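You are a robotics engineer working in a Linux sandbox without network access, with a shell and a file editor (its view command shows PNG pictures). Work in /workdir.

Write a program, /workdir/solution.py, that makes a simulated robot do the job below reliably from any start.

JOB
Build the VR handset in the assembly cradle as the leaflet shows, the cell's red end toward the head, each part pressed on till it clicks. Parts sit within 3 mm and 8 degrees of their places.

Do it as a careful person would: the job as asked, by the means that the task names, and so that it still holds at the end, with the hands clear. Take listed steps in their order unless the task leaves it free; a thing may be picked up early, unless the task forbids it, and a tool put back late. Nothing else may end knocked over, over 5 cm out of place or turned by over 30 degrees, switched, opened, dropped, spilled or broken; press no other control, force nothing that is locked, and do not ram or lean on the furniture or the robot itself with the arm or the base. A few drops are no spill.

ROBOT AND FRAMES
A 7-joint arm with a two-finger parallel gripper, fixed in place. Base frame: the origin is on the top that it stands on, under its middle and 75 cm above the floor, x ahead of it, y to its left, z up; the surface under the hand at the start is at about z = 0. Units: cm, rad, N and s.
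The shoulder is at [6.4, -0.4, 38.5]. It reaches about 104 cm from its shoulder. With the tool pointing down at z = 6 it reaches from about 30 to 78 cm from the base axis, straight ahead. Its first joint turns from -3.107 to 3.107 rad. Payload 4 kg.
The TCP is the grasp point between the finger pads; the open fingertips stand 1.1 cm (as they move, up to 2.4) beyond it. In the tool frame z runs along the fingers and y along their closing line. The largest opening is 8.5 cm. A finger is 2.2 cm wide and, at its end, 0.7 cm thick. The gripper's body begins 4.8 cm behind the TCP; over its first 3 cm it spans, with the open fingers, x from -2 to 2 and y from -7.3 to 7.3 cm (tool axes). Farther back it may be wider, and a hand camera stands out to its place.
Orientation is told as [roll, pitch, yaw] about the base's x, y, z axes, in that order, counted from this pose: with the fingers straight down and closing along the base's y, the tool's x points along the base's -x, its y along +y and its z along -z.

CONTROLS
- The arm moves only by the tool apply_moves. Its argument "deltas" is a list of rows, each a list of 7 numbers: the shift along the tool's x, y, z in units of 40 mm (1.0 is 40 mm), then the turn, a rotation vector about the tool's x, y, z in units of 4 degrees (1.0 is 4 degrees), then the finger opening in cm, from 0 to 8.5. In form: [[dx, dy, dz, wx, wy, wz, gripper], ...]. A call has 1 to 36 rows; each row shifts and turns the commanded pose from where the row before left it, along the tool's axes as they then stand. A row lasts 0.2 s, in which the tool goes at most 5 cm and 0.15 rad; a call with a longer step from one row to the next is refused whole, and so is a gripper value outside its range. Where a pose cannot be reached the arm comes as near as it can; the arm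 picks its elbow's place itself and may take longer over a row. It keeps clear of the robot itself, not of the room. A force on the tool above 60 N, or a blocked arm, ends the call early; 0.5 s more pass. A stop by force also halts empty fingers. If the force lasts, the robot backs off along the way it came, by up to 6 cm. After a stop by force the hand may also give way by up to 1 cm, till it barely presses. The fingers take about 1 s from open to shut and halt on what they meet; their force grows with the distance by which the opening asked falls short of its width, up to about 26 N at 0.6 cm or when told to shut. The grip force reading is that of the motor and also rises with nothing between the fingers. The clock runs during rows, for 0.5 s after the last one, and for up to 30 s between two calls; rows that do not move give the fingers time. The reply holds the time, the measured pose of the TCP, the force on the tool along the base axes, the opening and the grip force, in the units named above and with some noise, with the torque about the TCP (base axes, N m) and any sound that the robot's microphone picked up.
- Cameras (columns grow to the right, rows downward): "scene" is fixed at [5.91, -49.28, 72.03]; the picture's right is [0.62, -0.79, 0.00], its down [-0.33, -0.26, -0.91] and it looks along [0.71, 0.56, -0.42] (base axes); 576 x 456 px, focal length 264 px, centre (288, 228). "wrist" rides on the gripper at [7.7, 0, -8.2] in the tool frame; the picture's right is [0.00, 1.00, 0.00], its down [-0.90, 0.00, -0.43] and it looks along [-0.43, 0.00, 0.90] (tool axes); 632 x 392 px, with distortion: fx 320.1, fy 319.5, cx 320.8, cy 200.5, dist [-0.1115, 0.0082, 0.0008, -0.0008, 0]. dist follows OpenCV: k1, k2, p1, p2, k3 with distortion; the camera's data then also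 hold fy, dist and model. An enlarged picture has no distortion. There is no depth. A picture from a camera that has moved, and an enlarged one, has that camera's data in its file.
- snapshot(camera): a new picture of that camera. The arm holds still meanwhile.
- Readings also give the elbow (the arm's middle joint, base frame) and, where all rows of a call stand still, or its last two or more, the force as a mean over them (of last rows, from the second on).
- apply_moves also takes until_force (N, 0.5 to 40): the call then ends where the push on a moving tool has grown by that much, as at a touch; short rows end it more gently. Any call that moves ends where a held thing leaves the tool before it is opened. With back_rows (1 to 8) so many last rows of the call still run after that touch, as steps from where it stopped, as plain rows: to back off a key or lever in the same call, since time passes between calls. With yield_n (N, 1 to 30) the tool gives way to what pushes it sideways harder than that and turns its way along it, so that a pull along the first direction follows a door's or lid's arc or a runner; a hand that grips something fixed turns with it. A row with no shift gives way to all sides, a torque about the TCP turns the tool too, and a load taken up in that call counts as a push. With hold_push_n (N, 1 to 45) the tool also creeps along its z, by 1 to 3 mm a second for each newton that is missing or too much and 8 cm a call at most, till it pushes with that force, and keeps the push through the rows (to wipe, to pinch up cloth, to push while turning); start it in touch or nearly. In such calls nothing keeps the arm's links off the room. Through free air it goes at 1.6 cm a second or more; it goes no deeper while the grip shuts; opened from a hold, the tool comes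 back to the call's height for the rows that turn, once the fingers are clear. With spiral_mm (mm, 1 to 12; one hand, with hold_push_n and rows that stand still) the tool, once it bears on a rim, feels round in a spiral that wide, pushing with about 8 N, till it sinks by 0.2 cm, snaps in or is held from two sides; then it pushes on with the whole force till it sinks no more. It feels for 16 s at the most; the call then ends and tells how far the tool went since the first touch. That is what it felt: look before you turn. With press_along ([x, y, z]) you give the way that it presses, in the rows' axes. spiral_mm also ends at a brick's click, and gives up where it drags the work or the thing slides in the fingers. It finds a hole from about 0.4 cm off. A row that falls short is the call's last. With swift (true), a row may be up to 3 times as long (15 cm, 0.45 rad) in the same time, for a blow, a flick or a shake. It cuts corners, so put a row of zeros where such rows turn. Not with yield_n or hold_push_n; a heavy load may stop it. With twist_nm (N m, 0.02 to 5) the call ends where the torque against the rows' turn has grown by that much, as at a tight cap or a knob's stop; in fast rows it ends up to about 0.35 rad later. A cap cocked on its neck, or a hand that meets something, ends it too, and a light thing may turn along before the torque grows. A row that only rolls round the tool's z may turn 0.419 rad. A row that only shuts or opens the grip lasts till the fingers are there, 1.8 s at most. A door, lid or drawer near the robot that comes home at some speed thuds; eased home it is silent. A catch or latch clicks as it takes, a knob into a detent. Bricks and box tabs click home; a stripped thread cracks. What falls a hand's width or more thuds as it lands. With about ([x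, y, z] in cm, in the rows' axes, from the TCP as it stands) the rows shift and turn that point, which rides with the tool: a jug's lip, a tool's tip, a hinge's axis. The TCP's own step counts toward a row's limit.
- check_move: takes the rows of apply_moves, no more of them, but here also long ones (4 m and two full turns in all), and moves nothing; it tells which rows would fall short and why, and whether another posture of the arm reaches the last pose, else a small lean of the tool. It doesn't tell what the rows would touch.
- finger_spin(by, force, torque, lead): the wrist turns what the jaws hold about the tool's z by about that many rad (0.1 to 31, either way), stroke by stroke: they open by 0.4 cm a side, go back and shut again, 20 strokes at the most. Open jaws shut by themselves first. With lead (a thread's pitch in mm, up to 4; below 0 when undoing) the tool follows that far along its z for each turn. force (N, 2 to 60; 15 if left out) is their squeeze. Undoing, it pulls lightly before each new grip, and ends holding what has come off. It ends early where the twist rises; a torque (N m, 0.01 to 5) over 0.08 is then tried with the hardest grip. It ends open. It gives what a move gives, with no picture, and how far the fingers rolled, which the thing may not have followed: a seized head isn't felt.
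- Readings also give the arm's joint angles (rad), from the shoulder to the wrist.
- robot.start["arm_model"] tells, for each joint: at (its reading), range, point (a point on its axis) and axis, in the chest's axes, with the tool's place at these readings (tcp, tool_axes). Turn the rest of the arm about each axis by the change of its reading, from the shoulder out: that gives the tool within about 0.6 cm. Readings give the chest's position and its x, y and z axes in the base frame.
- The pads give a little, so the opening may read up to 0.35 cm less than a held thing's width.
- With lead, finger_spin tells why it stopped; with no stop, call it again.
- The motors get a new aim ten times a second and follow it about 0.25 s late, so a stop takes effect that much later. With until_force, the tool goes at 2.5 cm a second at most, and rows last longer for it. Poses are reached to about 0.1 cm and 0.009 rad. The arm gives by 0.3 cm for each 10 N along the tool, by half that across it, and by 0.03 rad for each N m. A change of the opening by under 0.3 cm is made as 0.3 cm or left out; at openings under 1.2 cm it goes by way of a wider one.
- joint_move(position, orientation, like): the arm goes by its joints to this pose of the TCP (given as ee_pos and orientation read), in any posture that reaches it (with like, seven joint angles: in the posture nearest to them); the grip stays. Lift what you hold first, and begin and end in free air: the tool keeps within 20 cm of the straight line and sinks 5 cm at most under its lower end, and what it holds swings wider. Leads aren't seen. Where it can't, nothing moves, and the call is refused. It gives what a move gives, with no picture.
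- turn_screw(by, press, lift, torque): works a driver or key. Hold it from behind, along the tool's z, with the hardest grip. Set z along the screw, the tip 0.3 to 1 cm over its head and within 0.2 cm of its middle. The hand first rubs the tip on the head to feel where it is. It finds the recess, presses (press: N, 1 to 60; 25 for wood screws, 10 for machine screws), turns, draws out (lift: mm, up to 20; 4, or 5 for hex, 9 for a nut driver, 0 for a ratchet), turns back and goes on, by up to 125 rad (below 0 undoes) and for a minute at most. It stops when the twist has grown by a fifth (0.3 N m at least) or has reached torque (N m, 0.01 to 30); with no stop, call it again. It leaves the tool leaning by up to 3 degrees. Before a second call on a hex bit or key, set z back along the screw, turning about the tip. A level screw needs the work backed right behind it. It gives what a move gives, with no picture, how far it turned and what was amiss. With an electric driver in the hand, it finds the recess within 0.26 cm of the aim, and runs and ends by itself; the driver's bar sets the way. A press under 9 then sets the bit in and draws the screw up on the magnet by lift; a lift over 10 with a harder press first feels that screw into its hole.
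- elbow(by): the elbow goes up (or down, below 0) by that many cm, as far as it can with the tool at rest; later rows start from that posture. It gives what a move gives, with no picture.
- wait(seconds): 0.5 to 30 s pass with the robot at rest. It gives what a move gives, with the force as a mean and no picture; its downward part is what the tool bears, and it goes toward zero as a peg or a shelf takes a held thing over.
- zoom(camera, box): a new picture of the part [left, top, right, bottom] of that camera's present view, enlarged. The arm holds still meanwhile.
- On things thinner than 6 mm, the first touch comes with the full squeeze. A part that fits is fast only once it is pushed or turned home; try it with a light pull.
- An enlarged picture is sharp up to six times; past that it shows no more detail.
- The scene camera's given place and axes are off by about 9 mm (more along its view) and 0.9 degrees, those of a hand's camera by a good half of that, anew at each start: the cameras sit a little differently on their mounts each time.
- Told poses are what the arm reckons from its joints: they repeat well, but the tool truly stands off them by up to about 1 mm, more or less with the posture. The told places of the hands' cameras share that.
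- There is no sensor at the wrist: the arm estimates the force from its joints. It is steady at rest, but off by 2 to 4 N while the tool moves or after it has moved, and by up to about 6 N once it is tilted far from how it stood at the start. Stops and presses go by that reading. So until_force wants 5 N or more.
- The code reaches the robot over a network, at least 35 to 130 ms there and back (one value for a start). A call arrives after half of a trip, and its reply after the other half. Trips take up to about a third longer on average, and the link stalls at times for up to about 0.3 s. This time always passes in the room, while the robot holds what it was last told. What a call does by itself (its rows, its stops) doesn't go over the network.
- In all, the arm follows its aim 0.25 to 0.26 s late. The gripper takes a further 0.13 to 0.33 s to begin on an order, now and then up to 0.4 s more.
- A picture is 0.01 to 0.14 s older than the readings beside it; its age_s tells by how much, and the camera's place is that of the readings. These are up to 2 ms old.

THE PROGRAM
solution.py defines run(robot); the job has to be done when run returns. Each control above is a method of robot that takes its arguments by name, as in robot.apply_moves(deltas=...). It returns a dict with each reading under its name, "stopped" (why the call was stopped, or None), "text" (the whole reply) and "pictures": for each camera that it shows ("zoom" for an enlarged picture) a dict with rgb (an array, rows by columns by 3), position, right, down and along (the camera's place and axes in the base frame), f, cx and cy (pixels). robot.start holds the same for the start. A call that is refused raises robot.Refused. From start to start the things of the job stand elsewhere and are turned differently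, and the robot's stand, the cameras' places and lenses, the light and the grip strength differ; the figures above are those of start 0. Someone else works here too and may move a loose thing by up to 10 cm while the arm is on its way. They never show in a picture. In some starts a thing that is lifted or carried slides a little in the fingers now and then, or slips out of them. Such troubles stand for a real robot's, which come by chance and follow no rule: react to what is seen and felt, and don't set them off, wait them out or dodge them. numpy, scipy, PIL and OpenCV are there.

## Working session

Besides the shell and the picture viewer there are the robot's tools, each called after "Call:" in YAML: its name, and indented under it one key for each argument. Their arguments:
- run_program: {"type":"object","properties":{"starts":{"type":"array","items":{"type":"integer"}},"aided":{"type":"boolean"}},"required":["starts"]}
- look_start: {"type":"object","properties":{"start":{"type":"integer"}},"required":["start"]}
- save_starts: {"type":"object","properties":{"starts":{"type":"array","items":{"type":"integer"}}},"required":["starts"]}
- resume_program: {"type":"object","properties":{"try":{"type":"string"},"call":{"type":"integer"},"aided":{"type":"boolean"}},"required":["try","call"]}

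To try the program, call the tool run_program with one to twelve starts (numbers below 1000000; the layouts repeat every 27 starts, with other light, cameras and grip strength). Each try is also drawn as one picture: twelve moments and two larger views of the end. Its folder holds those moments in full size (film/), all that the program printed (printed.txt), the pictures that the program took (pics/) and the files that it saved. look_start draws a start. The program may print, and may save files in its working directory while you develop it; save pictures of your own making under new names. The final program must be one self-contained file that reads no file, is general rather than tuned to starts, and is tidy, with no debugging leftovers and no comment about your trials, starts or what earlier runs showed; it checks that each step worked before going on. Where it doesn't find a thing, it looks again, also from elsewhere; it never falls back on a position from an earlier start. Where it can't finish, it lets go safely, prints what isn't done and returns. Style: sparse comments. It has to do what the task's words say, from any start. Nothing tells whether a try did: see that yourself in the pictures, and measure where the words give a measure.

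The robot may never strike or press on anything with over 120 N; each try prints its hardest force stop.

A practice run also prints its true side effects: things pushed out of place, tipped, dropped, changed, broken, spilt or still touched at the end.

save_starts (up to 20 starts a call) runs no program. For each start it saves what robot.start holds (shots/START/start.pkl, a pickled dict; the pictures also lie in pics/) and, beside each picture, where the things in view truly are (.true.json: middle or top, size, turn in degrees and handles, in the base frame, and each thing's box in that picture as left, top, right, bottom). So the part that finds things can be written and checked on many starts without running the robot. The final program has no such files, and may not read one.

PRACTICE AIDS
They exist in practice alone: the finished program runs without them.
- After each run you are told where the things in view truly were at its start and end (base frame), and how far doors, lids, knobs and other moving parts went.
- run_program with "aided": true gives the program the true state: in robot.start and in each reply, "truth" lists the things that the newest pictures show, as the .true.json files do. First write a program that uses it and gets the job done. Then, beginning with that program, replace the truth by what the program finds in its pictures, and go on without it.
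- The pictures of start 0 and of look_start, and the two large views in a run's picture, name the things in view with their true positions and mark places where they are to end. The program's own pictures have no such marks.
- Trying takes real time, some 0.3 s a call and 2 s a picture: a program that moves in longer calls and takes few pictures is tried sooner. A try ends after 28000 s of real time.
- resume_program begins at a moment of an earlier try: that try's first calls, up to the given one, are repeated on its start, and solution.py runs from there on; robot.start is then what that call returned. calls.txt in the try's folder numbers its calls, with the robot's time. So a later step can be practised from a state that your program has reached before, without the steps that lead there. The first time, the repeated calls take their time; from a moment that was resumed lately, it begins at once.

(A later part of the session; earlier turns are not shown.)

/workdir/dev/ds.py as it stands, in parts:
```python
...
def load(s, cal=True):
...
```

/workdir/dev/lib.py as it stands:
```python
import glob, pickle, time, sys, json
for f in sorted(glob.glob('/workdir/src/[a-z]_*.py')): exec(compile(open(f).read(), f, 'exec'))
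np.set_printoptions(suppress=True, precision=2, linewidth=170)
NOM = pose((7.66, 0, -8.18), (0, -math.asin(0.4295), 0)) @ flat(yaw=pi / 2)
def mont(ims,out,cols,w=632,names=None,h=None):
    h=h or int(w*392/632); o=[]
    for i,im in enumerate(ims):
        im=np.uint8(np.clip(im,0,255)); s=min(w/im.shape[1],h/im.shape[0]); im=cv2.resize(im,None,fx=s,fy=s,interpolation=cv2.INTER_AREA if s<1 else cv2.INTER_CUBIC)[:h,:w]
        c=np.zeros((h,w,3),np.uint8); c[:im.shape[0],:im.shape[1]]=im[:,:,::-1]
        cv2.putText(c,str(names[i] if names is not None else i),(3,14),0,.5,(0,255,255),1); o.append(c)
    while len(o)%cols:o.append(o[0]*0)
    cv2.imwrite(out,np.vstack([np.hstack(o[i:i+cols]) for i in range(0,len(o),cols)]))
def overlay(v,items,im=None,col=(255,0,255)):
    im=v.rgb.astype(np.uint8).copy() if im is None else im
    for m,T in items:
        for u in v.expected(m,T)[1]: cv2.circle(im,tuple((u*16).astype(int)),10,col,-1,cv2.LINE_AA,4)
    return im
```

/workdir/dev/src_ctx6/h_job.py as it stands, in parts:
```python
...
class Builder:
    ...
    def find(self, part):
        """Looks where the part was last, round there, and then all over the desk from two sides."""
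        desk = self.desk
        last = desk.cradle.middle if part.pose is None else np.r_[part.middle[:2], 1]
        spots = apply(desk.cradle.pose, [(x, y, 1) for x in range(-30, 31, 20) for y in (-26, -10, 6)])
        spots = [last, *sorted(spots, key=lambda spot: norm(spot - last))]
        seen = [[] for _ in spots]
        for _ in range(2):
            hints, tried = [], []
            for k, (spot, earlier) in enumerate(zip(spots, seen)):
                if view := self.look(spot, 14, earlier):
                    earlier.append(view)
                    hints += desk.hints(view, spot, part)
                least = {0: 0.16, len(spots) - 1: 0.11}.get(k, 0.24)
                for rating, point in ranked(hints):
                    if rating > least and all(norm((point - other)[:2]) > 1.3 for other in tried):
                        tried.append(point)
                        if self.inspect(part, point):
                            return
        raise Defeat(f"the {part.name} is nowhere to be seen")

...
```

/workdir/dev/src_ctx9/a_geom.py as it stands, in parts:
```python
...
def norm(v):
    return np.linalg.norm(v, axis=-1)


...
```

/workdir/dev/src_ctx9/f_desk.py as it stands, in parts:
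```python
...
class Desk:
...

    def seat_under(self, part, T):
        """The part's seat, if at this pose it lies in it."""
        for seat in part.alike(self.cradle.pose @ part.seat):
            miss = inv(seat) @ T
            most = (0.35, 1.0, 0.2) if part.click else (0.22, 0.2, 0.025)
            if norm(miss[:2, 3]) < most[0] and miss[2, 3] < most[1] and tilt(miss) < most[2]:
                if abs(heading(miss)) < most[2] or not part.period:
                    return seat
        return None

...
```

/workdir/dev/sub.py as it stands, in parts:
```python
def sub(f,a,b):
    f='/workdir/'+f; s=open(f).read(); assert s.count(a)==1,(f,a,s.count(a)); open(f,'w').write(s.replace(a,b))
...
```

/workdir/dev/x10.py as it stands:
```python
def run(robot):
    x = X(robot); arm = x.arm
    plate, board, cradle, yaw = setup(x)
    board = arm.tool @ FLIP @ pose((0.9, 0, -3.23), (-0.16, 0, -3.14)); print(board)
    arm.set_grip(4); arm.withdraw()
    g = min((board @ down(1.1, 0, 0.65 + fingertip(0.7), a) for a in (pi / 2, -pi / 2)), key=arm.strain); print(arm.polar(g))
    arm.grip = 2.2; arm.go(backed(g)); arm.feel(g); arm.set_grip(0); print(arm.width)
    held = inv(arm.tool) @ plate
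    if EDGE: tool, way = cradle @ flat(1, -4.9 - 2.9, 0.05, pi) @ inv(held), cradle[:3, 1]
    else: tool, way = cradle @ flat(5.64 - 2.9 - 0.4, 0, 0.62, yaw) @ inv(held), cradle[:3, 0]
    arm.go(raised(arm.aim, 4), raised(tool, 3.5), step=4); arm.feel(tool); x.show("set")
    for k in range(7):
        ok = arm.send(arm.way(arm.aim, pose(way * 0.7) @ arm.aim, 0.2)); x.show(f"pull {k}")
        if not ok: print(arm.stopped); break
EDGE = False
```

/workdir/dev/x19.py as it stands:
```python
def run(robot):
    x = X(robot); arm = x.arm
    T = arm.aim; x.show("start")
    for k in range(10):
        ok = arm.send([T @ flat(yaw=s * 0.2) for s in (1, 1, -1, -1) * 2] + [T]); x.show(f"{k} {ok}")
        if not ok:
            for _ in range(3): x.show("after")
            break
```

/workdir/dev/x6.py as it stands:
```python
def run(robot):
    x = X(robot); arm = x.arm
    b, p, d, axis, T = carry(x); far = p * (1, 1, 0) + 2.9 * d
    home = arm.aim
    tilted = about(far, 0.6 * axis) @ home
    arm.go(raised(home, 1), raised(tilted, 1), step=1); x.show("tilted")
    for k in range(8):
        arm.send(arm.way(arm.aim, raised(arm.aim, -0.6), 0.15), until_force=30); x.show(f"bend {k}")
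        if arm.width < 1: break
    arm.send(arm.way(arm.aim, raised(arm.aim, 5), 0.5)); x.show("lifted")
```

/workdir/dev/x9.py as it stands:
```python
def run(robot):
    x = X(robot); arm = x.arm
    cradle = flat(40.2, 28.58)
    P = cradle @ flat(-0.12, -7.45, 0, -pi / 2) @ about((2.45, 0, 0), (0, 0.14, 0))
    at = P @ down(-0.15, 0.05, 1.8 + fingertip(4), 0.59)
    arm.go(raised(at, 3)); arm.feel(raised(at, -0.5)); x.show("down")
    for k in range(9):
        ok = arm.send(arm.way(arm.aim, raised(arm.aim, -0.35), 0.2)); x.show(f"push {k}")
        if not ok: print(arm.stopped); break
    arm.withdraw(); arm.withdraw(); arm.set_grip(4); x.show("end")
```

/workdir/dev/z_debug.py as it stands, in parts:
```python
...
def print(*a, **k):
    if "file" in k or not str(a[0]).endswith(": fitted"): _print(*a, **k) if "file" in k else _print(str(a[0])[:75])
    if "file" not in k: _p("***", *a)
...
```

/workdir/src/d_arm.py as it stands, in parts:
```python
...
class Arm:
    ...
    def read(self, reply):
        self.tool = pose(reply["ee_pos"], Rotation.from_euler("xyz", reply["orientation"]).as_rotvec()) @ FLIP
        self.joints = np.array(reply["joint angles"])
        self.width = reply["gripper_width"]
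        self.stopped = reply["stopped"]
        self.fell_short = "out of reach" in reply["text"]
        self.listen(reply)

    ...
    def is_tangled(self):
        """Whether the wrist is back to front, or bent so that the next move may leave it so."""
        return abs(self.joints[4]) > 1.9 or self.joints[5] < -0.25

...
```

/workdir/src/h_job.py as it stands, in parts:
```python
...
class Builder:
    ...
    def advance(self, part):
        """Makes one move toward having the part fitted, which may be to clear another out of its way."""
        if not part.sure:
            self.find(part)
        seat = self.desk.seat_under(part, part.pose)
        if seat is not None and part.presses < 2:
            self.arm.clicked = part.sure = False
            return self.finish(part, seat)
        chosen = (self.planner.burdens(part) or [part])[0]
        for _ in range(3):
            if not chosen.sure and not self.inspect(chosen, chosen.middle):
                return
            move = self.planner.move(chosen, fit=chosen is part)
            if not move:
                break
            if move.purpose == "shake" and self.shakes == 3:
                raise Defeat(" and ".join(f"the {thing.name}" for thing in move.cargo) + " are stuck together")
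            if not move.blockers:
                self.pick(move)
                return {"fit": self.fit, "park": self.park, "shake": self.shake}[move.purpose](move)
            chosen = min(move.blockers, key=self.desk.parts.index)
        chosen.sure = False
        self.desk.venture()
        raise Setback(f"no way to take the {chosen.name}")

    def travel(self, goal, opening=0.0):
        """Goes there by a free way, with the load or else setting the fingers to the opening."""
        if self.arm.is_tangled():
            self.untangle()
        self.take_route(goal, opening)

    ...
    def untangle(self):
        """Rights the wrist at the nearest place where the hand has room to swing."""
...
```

```bash
cd /workdir; grep -v "seat_fits\|recognise\|set_grip\| at \[\| press " runs/074_start154/trace.txt | sed -n '/second key: fitted/,$p' | head -50 | cut -c1-170; grep -n "RIGHTED\|RETRACE\|OUTOFREACH" runs/074_*/trace.txt | cut -c6-130
```

```text
  351 *** second key: fitted
  351 MOVE face plate fit cost 0.6 open 7.3 blockers [] held [ 0.    0.   -2.63  0.   -0.   -1.57]
  354 aim_grasp #44 face plate 0.96 [35.63  4.87  0.01] y145.2 t0.0 d [ 0.08 -0.05  0.01  0.01 -0.01 -0.1 ]
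  358 pick feel left 0.04 z2.66 F[-0.8, -1.3, 0.6] w7.32 g0.0 CLICK
  364 *** face plate: DROP 7/22 left the tool
  368 sight face plate ['0.56 [34.49 16.57]', '0.56 [34.49 16.57]', '0.18 [30.2  24.25]']
  368 sight face plate ['0.53 [30.27 23.79]', '0.53 [30.27 23.79]', '0.53 [30.27 23.79]']
  368 sight face plate ['0.46 [30.57 23.47]', '0.46 [30.57 23.47]', '0.46 [30.57 23.47]']
  368 sight face plate ['0.42 [30.92 23.09]', '0.42 [30.92 23.09]', '0.42 [30.92 23.09]']
  379 triangulate #47 face plate 0.69 [34.26 16.67  0.7 ] y-72.8 t11.7
  379 MOVE face plate fit cost 0.4 open 7.3 blockers [] held [ 0.    0.   -2.63 -0.    0.    1.57]
  386 aim_grasp #48 face plate 0.40 [34.38 16.75  0.7 ] y-73.0 t12.0 d [-0.04  0.14  0.01 -0.17  0.29 -0.1 ]
  386 *** face plate: the face plate is not where it was
  388 sight face plate ['0.52 [34.31 16.48]']
  388 sight face plate ['0.54 [30.28 23.51]', '0.51 [30.73 23.51]', '0.51 [30.73 23.51]']
  388 sight face plate ['0.47 [30.59 23.93]', '0.47 [30.59 23.93]', '0.47 [30.59 23.93]']
  388 sight face plate ['0.45 [30.94 23.57]', '0.45 [30.94 23.57]', '0.38 [40.41 22.35]']
  398 triangulate #51 face plate 0.68 [30.54 23.57  0.56] y90.1 t0.1
  398 MOVE None
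  398 *** face plate: no way to take the face plate
  413 sight face plate ['0.40 [34.36 16.5 ]', '0.17 [30.43 23.87]']
  413 sight face plate ['0.56 [30.69 23.59]', '0.56 [30.69 23.59]', '0.56 [30.69 23.59]']
  413 sight face plate ['0.38 [30.42 23.62]', '0.38 [30.42 23.62]', '0.38 [30.42 23.62]']
  413 sight face plate ['0.38 [30.62 23.67]', '0.38 [30.62 23.67]', '0.38 [30.62 23.67]']
  423 triangulate #54 face plate 0.59 [30.54 23.53  0.52] y-89.8 t0.5
  431 triangulate #56 face plate 0.70 [34.2  16.68  0.68] y-72.6 t11.3
  431 MOVE face plate fit cost 0.8 open 7.3 blockers [] held [ 0.42  0.   -2.79  0.31 -0.   -3.13]
  440 aim_grasp #57 face plate 0.42 [34.25 16.58  0.68] y-72.6 t11.9 d [ 0.12  0.01  0.02 -0.34  0.49  0.09]
  440 *** face plate: the face plate is not where it was
  442 sight face plate ['0.56 [34.5  16.48]', '0.56 [34.5  16.48]', '0.56 [34.5  16.48]']
  442 sight face plate ['0.41 [30.74 23.28]', '0.41 [30.74 23.28]', '0.41 [30.74 23.28]']
  442 sight face plate ['0.42 [30.49 23.32]', '0.42 [30.49 23.32]', '0.42 [30.49 23.32]']
  442 sight face plate ['0.34 [30.71 22.51]', '0.34 [30.71 22.51]', '0.34 [30.71 22.51]']
  452 triangulate #60 face plate 0.71 [34.29 16.67  0.69] y-72.8 t11.4
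  452 MOVE face plate fit cost 0.8 open 7.3 blockers [] held [ 0.42  0.   -2.79 -0.16 -0.16  1.57]
  460 aim_grasp #61 face plate 0.44 [34.32 16.71  0.69] y-72.9 t12.0 d [-0.03  0.04  0.   -0.32  0.46 -0.05]
  464 pick feel left 0.06 z3.44 F[0.3, -0.9, 0.2] w7.36 g0.0 CLICK
  471 in_hand #62 face plate 0.54 slip [-0.1  -0.02  0.26 -0.06  0.31 -0.49]
  471 shell #62 0.79 [ 0.    0.05  0.    0.01 -0.01  0.09]
  474 insert feel left 0.32 z5.94 F[2.0, 0.2, 1.5] w5.8 g26.4 
  476 insert feel left 1.26 z5.94 F[1.4, -0.8, 1.9] w5.8 g26.6 
  484 SPIRAL z5.94 F[0.8, 0.2, 0.3] w5.8 g26.4  'time: 484.2\nee_pos: [30.33, 23.54, 5.94]\norientation: [0.007, 0.192, -1.567]\nwrist_force: [0.8, 0.2, 0.3]\ntorque: [-0
  486 in_hand #63 face plate 0.60 slip [ 0.    0.   -0.   -0.03  0.04 -0.04]
  486 shell #63 0.82 [-0.07  0.04  0.   -0.    0.    0.41]
  489 insert feel left 0.32 z5.95 F[-0.1, -0.3, 1.8] w5.8 g26.8 
  491 insert feel left 1.24 z5.92 F[1.4, -2.0, 2.3] w5.8 g26.7 
  509 SPIRAL z5.93 F[-1.0, -1.1, 0.0] w5.8 g26.2  'time: 508.6\nee_pos: [30.39, 23.54, 5.93]\norientation: [-0.007, 0.19, -1.583]\nwrist_force: [-1.0, -1.1, 0.0]\ntorque:
  510 in_hand #64 face plate 0.61 slip [ 0.   -0.   -0.   -0.04 -0.01  0.08]
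  510 shell #64 0.77 [-0.09  0.05  0.    0.   -0.   -0.19]
  514 insert feel left 0.32 z5.94 F[-0.1, 0.2, 1.6] w5.8 g26.6 
074_start144/trace.txt:62:  119 RIGHTED [ 0.62  0.6   0.03  1.76 -0.02  0.78  0.02] z19.99 F[-1.3, -0.3, 0.3] w3.0 g0.0 
074_start144/trace.txt:165:  303 let_go z7.36 F[-1.2, 0.3, -2.5] w3.69 g0.2 CLICK   OUTOFREACH
074_start144/trace.txt:167:  311 RIGHTED [ 0.93  0.63  0.5   1.77 -0.39  0.83  0.35] z19.99 F[-0.9, -1.3, -1.4] w3.69 g0.2 CL
074_start144/trace.txt:181:  343 RIGHTED [ 0.62  0.6   0.04  1.76 -0.04  0.78  0.04] z19.96 F[-0.8, -1.6, -1.5] w1.59 g38.3 C
074_start144/trace.txt:189:  367 RIGHTED [-0.17  0.62 -0.25  1.75  0.21  0.79 -0.18] z20.03 F[0.1, -0.2, -0.9] w2.79 g0.0 CLI
074_start144/trace.txt:404:  515 RIGHTED [ 0.02  0.6   0.03  1.76 -0.03  0.78  0.03] z19.94 F[-1.7, -1.9, 0.6] w3.0 g0.2 CLIC
074_start144/trace.txt:416:  568 RIGHTED [ 0.12  0.61 -0.12  1.75  0.1   0.79 -0.09] z20.06 F[-0.9, -1.8, -1.2] w2.52 g0.1 CL
074_start144/trace.txt:428:  600 RIGHTED [ 0.36  0.61  0.25  1.76 -0.2   0.8   0.18] z19.99 F[0.3, -1.2, -1.6] w2.52 g0.2 CLI
074_start147/trace.txt:77:  89 RIGHTED [ 0.65  0.6   0.08  1.76 -0.06  0.78  0.06] z19.99 F[-1.0, -0.1, 1.7] w8.53 g0.1 
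074_start147/trace.txt:224:  322 RIGHTED [ 0.82  0.61  0.33  1.76 -0.27  0.81  0.24] z20.00 F[0.2, 1.7, 1.3] w2.99 g0.1 CLICK
074_start147/trace.txt:230:  346 RIGHTED [ 0.45  0.62 -0.22  1.75  0.18  0.79 -0.16] z19.95 F[0.5, 2.8, 1.2] w1.3 g35.4 CLICK
074_start147/trace.txt:520:  586 RIGHTED [ 0.69  0.6   0.13  1.75 -0.1   0.8   0.1 ] z20.04 F[0.7, 1.4, 3.1] w2.99 g0.1 CLICK
074_start149/trace.txt:60:  87 RIGHTED [-0.7   0.61 -0.15  1.75  0.12  0.79 -0.1 ] z20.00 F[1.2, -0.9, 0.2] w8.53 g0.0 
074_start150/trace.txt:36:  79 RIGHTED [ 0.54  0.6   0.21  1.76 -0.17  0.8   0.15] z20.05 F[-1.5, -2.1, 0.4] w2.68 g34.8 
074_start150/trace.txt:180:  296 RIGHTED [ 0.21  0.63 -0.28  1.75  0.22  0.81 -0.2 ] z20.01 F[-0.2, -2.0, 1.4] w3.0 g0.0 CLIC
074_start151/trace.txt:157:  281 RIGHTED [ 0.1   0.61 -0.14  1.75  0.11  0.79 -0.09] z19.99 F[2.1, -0.3, -0.3] w2.54 g0.1 CLI
074_start151/trace.txt:169:  312 RIGHTED [ 0.02  0.62 -0.26  1.75  0.21  0.79 -0.19] z19.93 F[2.3, 1.2, 0.3] w2.54 g0.1 CLICK
074_start151/trace.txt:213:  378 RIGHTED [ 0.37  0.63 -0.35  1.75  0.29  0.81 -0.26] z19.97 F[1.4, 0.8, -1.0] w3.0 g0.0 CLICK
074_start151/trace.txt:219:  398 RIGHTED [ 0.37  0.64 -0.35  1.75  0.28  0.81 -0.24] z19.94 F[0.3, 0.1, -0.6] w1.29 g35.7 CLI
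074_start151/trace.txt:237:  456 RIGHTED [-0.13  0.61 -0.18  1.75  0.15  0.79 -0.13] z19.98 F[2.8, -0.2, -0.4] w2.54 g0.1 CLI
074_start152/trace.txt:62:  127 RIGHTED [ 0.73  0.6   0.2   1.76 -0.16  0.79  0.15] z20.07 F[-0.5, 0.3, -1.3] w2.67 g31.8 
074_start152/trace.txt:155:  277 RIGHTED [-0.34  0.67 -0.52  1.74 -2.72 -0.84  2.78] z20.05 F[0.3, 0.6, -1.0] w2.45 g0.1 CLIC
074_start152/trace.txt:161:  295 RIGHTED [ 0.35  0.6   0.24  1.77 -0.19  0.79  0.18] z20.00 F[-1.1, 1.0, -1.9] w1.27 g31.8 CL
074_start153/trace.txt:134:  233 RIGHTED [ 0.09  0.63  0.44  1.77 -0.35  0.82  0.32] z19.92 F[-0.9, 0.7, 0.8] w2.32 g0.0 CLIC
074_start153/trace.txt:172:  265 RIGHTED [ 0.04  0.62  0.37  1.77 -0.29  0.81  0.27] z19.95 F[0.3, 2.9, -0.8] w3.04 g0.1 CLIC
074_start153/trace.txt:199:  309 RIGHTED [-0.35  0.61 -0.22  1.75  0.17  0.79 -0.15] z20.05 F[-1.3, 0.1, 1.1] w3.01 g0.1 CLIC
074_start153/trace.txt:373:  543 RIGHTED [-0.58  0.62 -0.27  1.75  0.22  0.8  -0.19] z19.98 F[-0.1, -1.0, 0.3] w3.01 g0.0 CLI
074_start154/trace.txt:179:  330 RIGHTED [-0.04  0.64 -0.36  1.74  0.29  0.82 -0.25] z20.01 F[0.2, 1.1, 0.2] w2.44 g0.1 CLICK
074_start154/trace.txt:503:  641 RIGHTED [ 0.39  0.63 -0.3   1.75  0.24  0.8  -0.21] z19.96 F[0.6, 0.0, 0.6] w7.0 g0.1 
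074_start154/trace.txt:3180:  2430 RIGHTED [ 0.21  0.62 -0.28  1.75  0.23  0.8  -0.2 ] z19.95 F[-0.7, -0.7, 0.7] w7.28 g0.0 
```

```bash
cd /workdir; rm -f view/a.png; python3 dev/dbg.py 3 520 074_154:46r,47r,47,48r,62r,62
```

```text
(no output)
```

View /workdir/view/a.png

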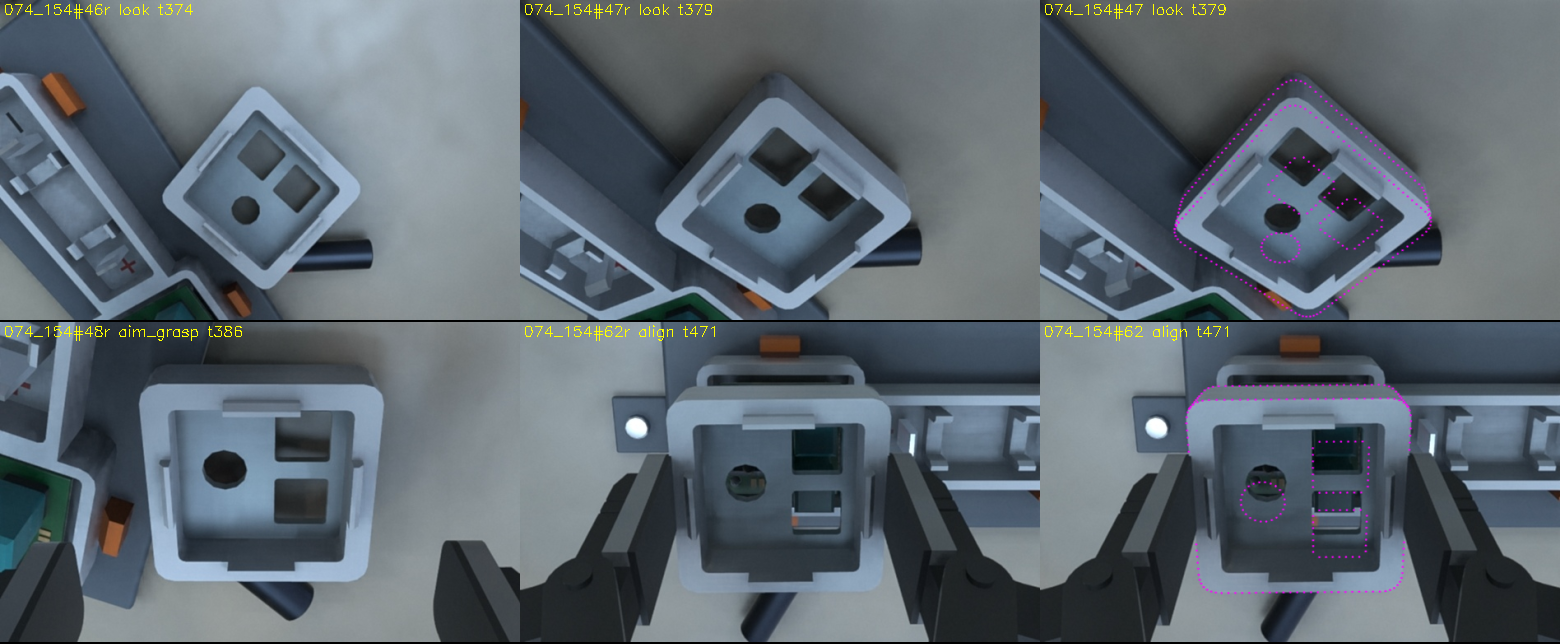

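```bash
cd /workdir; cat > /tmp/e.py <<'EOF'
exec(open("/workdir/dev/sub.py").read())
sub("src/h_job.py", '''        if self.arm.is_tangled():
            self.untangle()
''', '''        for _ in range(2):
            if self.arm.is_tangled():
                self.untangle()
''')
EOF
python3 /tmp/e.py; ls -d runs/*_start25 runs/*_start52 runs/*_start79 runs/*_start106 runs/*_start133 2>/dev/null; python3 - <<'EOF'
import json,glob
for f in glob.glob('/workdir/shots/25/**/*.true.json', recursive=True):
    for t in (lambda d: d if isinstance(d,list) else d.get('things',d))(json.load(open(f))):
        if t['name'] in ('circuit board','face plate'): print(f[-25:], t)
EOF
grep -n "def board_shape" -A12 src/b_models.py; grep -n "def plate_shape" -A10 src/b_models.py; sed -n 1,30p src/b_models.py
```

```text
runs/018_start52
runs/026_start79
runs/030_start79
runs/031_start79
runs/032_start79
runs/033_start79
runs/035_start79
runs/037_start79
runs/039_start79
runs/040_start79
runs/041_start79
runs/042_start79
runs/059_start79
runs/060_start79
runs/061_start52
runs/061_start79
/pics/000_wrist.true.json {'name': 'circuit board', 'centre': [34.0, 17.5, 2.1], 'size': [4.3, 4.3, 1.3], 'yaw': -95.0, 'tilt': 2, 'foot_top_z': [1.4, 2.9], 'box': [166, 10, 206, 56]}
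/pics/000_wrist.true.json {'name': 'face plate', 'centre': [32.5, 17.1, 0.9], 'size': [5.8, 5.8, 1.8], 'yaw': 159.0, 'tilt': 0, 'foot_top_z': [0.0, 1.8], 'box': [149, -18, 215, 55]}
/pics/000_scene.true.json {'name': 'circuit board', 'centre': [34.0, 17.5, 2.1], 'size': [4.3, 4.3, 1.3], 'yaw': -95.0, 'tilt': 2, 'foot_top_z': [1.4, 2.9], 'box': [359, 248, 385, 270]}
/pics/000_scene.true.json {'name': 'face plate', 'centre': [32.5, 17.1, 0.9], 'size': [5.8, 5.8, 1.8], 'yaw': 159.0, 'tilt': 0, 'foot_top_z': [0.0, 1.8], 'box': [362, 249, 397, 280]}
35:def board_shape():
36-    solids = [Solid("green", prism(square(2.14, 0), 0.16)), Solid("black", box(-1, -0.2, 1.3, 1.9, 0.16, 0.26))]
37-    solids += [Solid("black", apply(flat(-1, 0, 0, k * pi / 2), box(0.85, 1, -1, 1, 0.16, 0.46)), edges=False)
38-               for k in range(4)]
39-    loops = [square(half, z, -1) for half in (0.845, 1.0) for z in (0.16, 0.46)]
40-    loops += [rect(x - 0.08, x + 0.08, -1.81, -1.47, 0.26) for x in (-1.02, -0.72, -0.42, -0.12)]
41-    for s in (1, -1):
42-        solids.append(Solid("black", prism(square(0.59, 0.16, 1.1, s), 0.565)))
43-        solids.append(Solid("shade", prism(square(0.353, 0.565, 1.1, s), 1.13), square(0.2, 1.32, 1.1, s)))
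44-        loops += [circle(0.217, 0.16, -1.72, 1.61 * s, 10)] + [square(0.11, 0.165, x, s / 2) for x in (-1.5, -1, -0.5)]
45-    return solids, loops
46-
47-
61:def plate_shape():
62-    solids = [Solid("pale", prism(square(2.9, 0.4, radius=0.52), 1.8)),
63-              Solid("shade", prism(square(2.45, 0), 0.4), edges=False)]
64-    holes = [circle(0.612, 1.805, -1, 0, 12)] + [square(0.736, 1.805, 1.1, s, 0.08) for s in (1, -1)]
65-    return solids + [Solid("hole", prism(hole, 1.7), edges=False) for hole in holes], holes
66-
67-
68-def cap_shape():
69-    rings = [circle(r, z) for r, z in ((0.77, 0.69), (0.86, 0.73), (0.905, 0.82), (0.905, 1.36), (0.85, 1.49),
70-                                       (0.7, 1.56))]
71-    return [Solid("black", prism(circle(0.55, 0), 0.75)), Solid("black", *rings)], []


# ---------------------------------------------------------------- the things of the job
# A part's origin is under its middle; once fitted, its x points from the head to the handle's end.

def cradle_shape():
    plate = [rect(-9.15 + d, 9.15 - d, -4.5 + d, 4.5 - d, z, 0.2)
             for d, z in ((0, 0.15), (0, 0.41), (0.03, 0.51), (0.1, 0.575), (0.2, 0.6))]
    solids = [Solid(None, *plate), Solid(None, box(-11.33, 11.33, -1.2, 1.2, 0, 0.28))]
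    stop = np.vstack([box(0, 0.74, -0.7, 0.7, 0.6, 1.19), rect(0.3, 0.74, -0.7, 0.7, 1.61)])
    for s in (1, -1):
        solids.append(Solid(None, prism(circle(0.45, 0.28, 10.35 * s, 0, 8), 0.6), edges=False))
        for x, y, yaw in ((7.61 * s, 0, (1 - s) * pi / 2), (-4.65, 2.96 * s, s * pi / 2), (6.34, 1.86 * s, s * pi / 2)):
            solids.append(Solid("orange", apply(flat(x, y, 0, yaw), stop)))
    return solids, []


def shell_shape():
    head, handle = rect(-7.55, -1.75, -2.9, 2.9, 0, 0.58), rect(-1.75, 7.55, -1.8, 1.8, 0, (0.62, 0, 0, 0.62))
    solids = [Solid("shade", prism(ring, 0.35), edges=False) for ring in (head, handle)]
    walls = [(-7.54, -7.2, -2.5, 2.5), (-2.1, -1.76, -2.5, 2.5), (-2, -1.35, -1.7, 1.7), (7.15, 7.54, -1.4, 1.4)]
    foot = np.vstack([head, handle[5:], handle[:5]])
    stroke = [(0.07, -0.07, 0), (0.4, -0.07, 0), (0.4, 0.07, 0)]
    plus = [apply(flat(-0.7, 0, 0.38, k * pi / 2), stroke) for k in range(4)]
    loops = [foot, foot + (0, 0, 1.7), square(2.54, 1.7, -4.65, 0, 0.2), rect(-1.34, 7.135, -1.44, 1.44, 1.7, 0.2),
             np.vstack(plus), rect(5.9, 6.7, -0.07, 0.07, 0.38)]
    for s in (1, -1):
        walls += [(-7.15, -2.15, 2.55 * s, 2.89 * s), (-2, 7.15, 1.45 * s, 1.79 * s)]
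        solids += [Solid("shade", prism(circle(0.355, 0.3, x, 1.6 * s, 12), 1.2)) for x in (-6.36, -2.95)]
        solids.append(Solid("shade", box(2.75 + 2.57 * s, 2.75 + 2.82 * s, -0.4, 0.4, 0.3, 1.9), edges=False))
```

```bash
cd /workdir; grep -n "triangulate\|aim_grasp\|\*\*\*\|MOVE" runs/061_start52/trace.txt | cut -c1-160 | head -30; ls runs/061_start52 runs/042_start79 runs/041_start79 runs/059_start79 runs/060_start79; head -3 dev/x6.py dev/x7.py dev/x8.py dev/x9.py dev/x10.py dev/x19.py | cut -c1-200
```

```text
23:  44 triangulate #15 circuit board 0.75 [34.17 17.5   1.41] y-95.5 t2.7
42:  52 triangulate #17 face plate 0.90 [32.69 17.15  0.11] y159.4 t0.4
43:  52 MOVE lower shell fit cost 0.1 open 5.1 blockers [] held [-0.3   0.   -2.89 -0.   -0.   -3.14]
45:  57 aim_grasp #18 lower shell 0.87 [59.92 26.58  0.  ] y104.4 t0.0 d [ 0.03  0.1   0.   -0.   -0.05  0.01]
55:  76 *** lower shell: fitted
56:  76 MOVE circuit board shake cost 1.4 open 4.2 blockers [] held [-0.9   0.   -3.23  0.   -0.1  -0.  ]
58:  80 aim_grasp #21 circuit board 0.63 [34.09 17.39  1.42] y-95.0 t2.7 d [ 0.11 -0.07  0.    0.08  0.16  0.53]
63:  117 *** circuit board: stopped in row 7: the held thing left the tool; the commanded pose is now the measured one
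153:  210 *** Stopped, as the circuit board is nowhere to be seen. Not fitted: circuit board, stick module, first key, second key, face plate, thumb cap, cell, 
runs/041_start79:
calls.txt
film
film.png
m.png
pics
printed.txt
solution.py

runs/042_start79:
calls.txt
film
film.png
m.png
pics
printed.txt
solution.py

runs/059_start79:
calls.txt
film
film.png
m.png
pics
printed.txt
solution.py

runs/060_start79:
calls.txt
film
film.png
m.png
pics
printed.txt
solution.py

runs/061_start52:
calls.txt
dbg.pkl
film
film.png
pics
printed.txt
solution.py
trace.txt
==> dev/x6.py <==
def run(robot):
    x = X(robot); arm = x.arm
    b, p, d, axis, T = carry(x); far = p * (1, 1, 0) + 2.9 * d

==> dev/x7.py <==
def setup(x):
    arm = x.arm; r = math.radians
    if arm.tool[1, 3] > 0: return flat(32.59, 17.16, 0, r(159.5)), flat(34.14, 17.55, 1.45, r(-95.2)), flat(40.2, 28.58), pi

==> dev/x8.py <==
def run(robot):
    x = X(robot); arm = x.arm
    plate, board, cradle, yaw = setup(x)

==> dev/x9.py <==
def run(robot):
    x = X(robot); arm = x.arm
    cradle = flat(40.2, 28.58)

==> dev/x10.py <==
def run(robot):
    x = X(robot); arm = x.arm
    plate, board, cradle, yaw = setup(x)

==> dev/x19.py <==
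def run(robot):
    x = X(robot); arm = x.arm
    T = arm.aim; x.show("start")
```

```bash
cd /workdir; rm -f view/a.png; python3 dev/dbg.py 3 520 061_52:14r,15r,21r,22r,23r,24r; cat runs/059_start79/printed.txt runs/060_start79/printed.txt | cut -c1-200
```

```text
start z9.59 F [-0.5, 0.5, -0.2] M [0.0, 0.02, 0.0] w 2.69 circ [50.9, -1.9, 7.1] y-4.0 t4 face [51.3, -3.4, 5.8] y-109.0 t1
level 180 z9.46 F [-1.3, 0.0, -0.4] M [-0.06, -0.38, 0.14] w 0.0 circ [85.6, -29.0, -71.3] y166.0 t88 face [84.8, -29.6, -74.1] y75.0 t0
level 180 z9.64 F [0.1, 0.6, -0.6] M [-0.15, 0.11, -0.04] w 0.0 circ [85.6, -29.0, -71.3] y166.0 t88 face [84.8, -29.6, -74.1] y75.0 t0
level 225 z9.63 F [-0.5, 1.3, -0.1] M [-0.23, -0.12, 0.1] w 0.0 circ [85.6, -29.0, -71.3] y166.0 t88 face [84.8, -29.6, -74.1] y75.0 t0
level 270 z9.65 F [-0.9, 1.2, -0.7] M [-0.24, 0.0, -0.03] w 0.0 circ [85.6, -29.0, -71.3] y166.0 t88 face [84.8, -29.6, -74.1] y75.0 t0
level 315 z9.66 F [-0.9, 0.4, -0.8] M [-0.09, -0.15, -0.15] w 0.0 circ [85.6, -29.0, -71.3] y166.0 t88 face [84.8, -29.6, -74.1] y75.0 t0
level 0 z9.67 F [-0.4, 0.9, -0.6] M [-0.15, 0.1, -0.16] w 0.0 circ [85.6, -29.0, -71.3] y166.0 t88 face [84.8, -29.6, -74.1] y75.0 t0
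level 0 z9.66 F [-0.7, 0.0, 0.0] M [0.15, -0.09, -0.08] w 0.0 circ [85.6, -29.0, -71.3] y166.0 t88 face [84.8, -29.6, -74.1] y75.0 t0
level 90 z9.64 F [0.1, 1.3, -0.6] M [-0.13, 0.11, 0.01] w 0.0 circ [85.6, -29.0, -71.3] y166.0 t88 face [84.8, -29.6, -74.1] y75.0 t0
start z9.50 F [-1.7, -0.2, -2.3] M [0.19, -0.29, 0.24] w 2.69 circ [50.5, -1.9, 6.9] y-3.0 t41 face [51.6, -3.4, 6.3] y-106.0 t40
0 True z9.54 F [-0.2, 0.2, -0.2] M [0.07, -0.05, 0.26] w 2.69 circ [50.4, -1.9, 6.9] y-3.0 t41 face [51.6, -3.5, 6.3] y-106.0 t39
1 True z9.54 F [-0.6, -0.1, -1.0] M [0.19, -0.13, 0.19] w 2.69 circ [50.4, -1.9, 6.9] y-3.0 t41 face [51.6, -3.5, 6.3] y-106.0 t40
2 True z9.55 F [-0.6, -0.5, 0.0] M [0.17, 0.04, 0.19] w 2.69 circ [50.4, -1.8, 6.9] y-3.0 t41 face [51.6, -3.5, 6.3] y-107.0 t40
3 True z9.54 F [-0.2, -0.6, -1.5] M [0.11, -0.3, 0.27] w 2.69 circ [50.4, -1.9, 6.9] y-3.0 t41 face [51.6, -3.6, 6.3] y-106.0 t39
4 True z9.55 F [-1.1, -0.1, -0.3] M [0.13, -0.21, 0.44] w 0.0 circ [58.2, -9.9, 3.5] y26.0 t91 face [58.5, -8.7, 0.9] y-64.0 t0
5 False z9.54 F [-0.7, -0.9, -0.9] M [0.27, -0.32, 0.39] w 0.0 circ [58.3, -9.8, 3.5] y27.0 t90 face [58.5, -8.7, 0.9] y-64.0 t0
after z9.53 F [-0.7, -0.9, -0.9] M [0.27, -0.32, 0.4] w 0.0 circ [58.3, -9.8, 3.5] y27.0 t89 face [58.5, -8.7, 0.9] y-64.0 t0
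after z9.53 F [-0.7, -0.9, -0.9] M [0.29, -0.31, 0.4] w 0.0 circ [58.3, -9.8, 3.5] y27.0 t89 face [58.5, -8.7, 0.9] y-64.0 t0
after z9.53 F [-0.7, -1.0, -0.9] M [0.3, -0.31, 0.39] w 0.0 circ [58.3, -9.8, 3.5] y27.0 t89 face [58.5, -8.7, 0.9] y-64.0 t0
```

View /workdir/view/a.png

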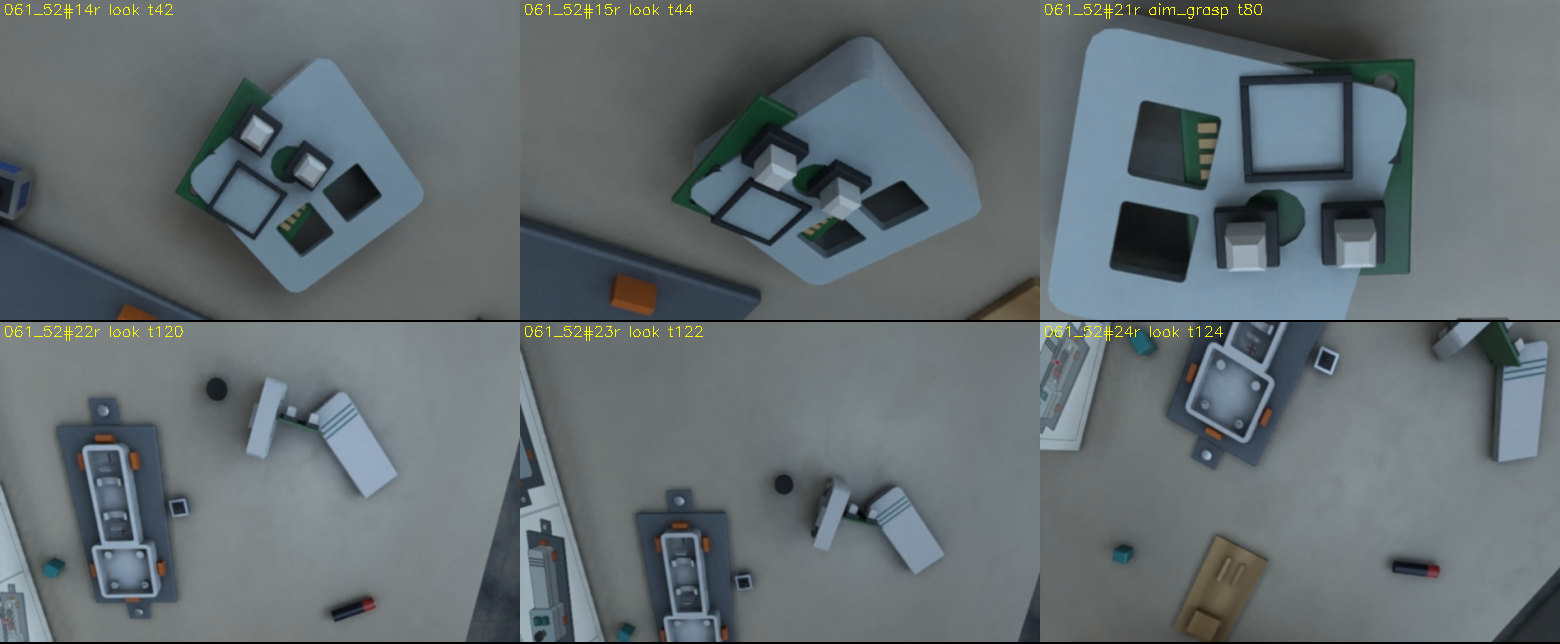

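```bash
cd /workdir; cat > /tmp/e.py <<'EOF'
exec(open("/workdir/dev/sub.py").read())
sub("src/f_desk.py", '''    def seat_under(self, part, T):
''', '''    def is_locked(self, part):
        """Whether the part is caught right across the middle of its host, so that it can't slide out."""
        host = self.host(part)
        return host is not None and norm((host.middle - part.middle)[:2]) < part.model.half[0]

    def seat_under(self, part, T):
''')
sub("src/h_job.py", '''move.purpose == "shake" and self.shakes == 3:''', '''move.purpose == "shake" and (self.shakes == 3 or self.desk.is_locked(chosen)):''')
EOF
python3 /tmp/e.py; dev/build.sh src/*.py; awk 'length>120' solution.py; sed -n 1,203p src/a_geom.py | head -60; md5sum solution.py
```

```text
"""Builds the VR handset in its cradle, guided by edge models fitted to hand camera pictures."""
import collections
import contextlib
import functools
import itertools
import math
from dataclasses import dataclass, replace
from math import pi

import cv2
import numpy as np
from scipy import fft
from scipy.spatial import ConvexHull
from scipy.spatial.transform import Rotation


# ---------------------------------------------------------------- poses (4x4, cm)

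def pose(at=(0, 0, 0), turn=(0, 0, 0)):
    T = np.eye(4)
    T[:3, :3] = cv2.Rodrigues(np.array(turn, float))[0]
    T[:3, 3] = at
    return T


def flat(x=0.0, y=0.0, z=0.0, yaw=0.0):
    return pose((x, y, z), (0, 0, yaw))


def inv(T):
    out = np.eye(4)
    out[:3, :3] = T[:3, :3].T
    out[:3, 3] = -T[:3, :3].T @ T[:3, 3]
    return out


def apply(T, points):
    return np.asarray(points, float) @ T[:3, :3].T + T[:3, 3]


def rotvec(T):
    return Rotation.from_matrix(T[:3, :3]).as_rotvec()


def twist(T):
    return np.r_[T[:3, 3], rotvec(T)]


def heading(T):
    return math.atan2(T[1, 0], T[0, 0])


def tilt(T):
    return math.acos(np.clip(T[2, 2], -1, 1))


def upright(T):
    return tilt(T) < 0.75


99c0ce4563a6bf94f9ede9533b926de2  solution.py
```

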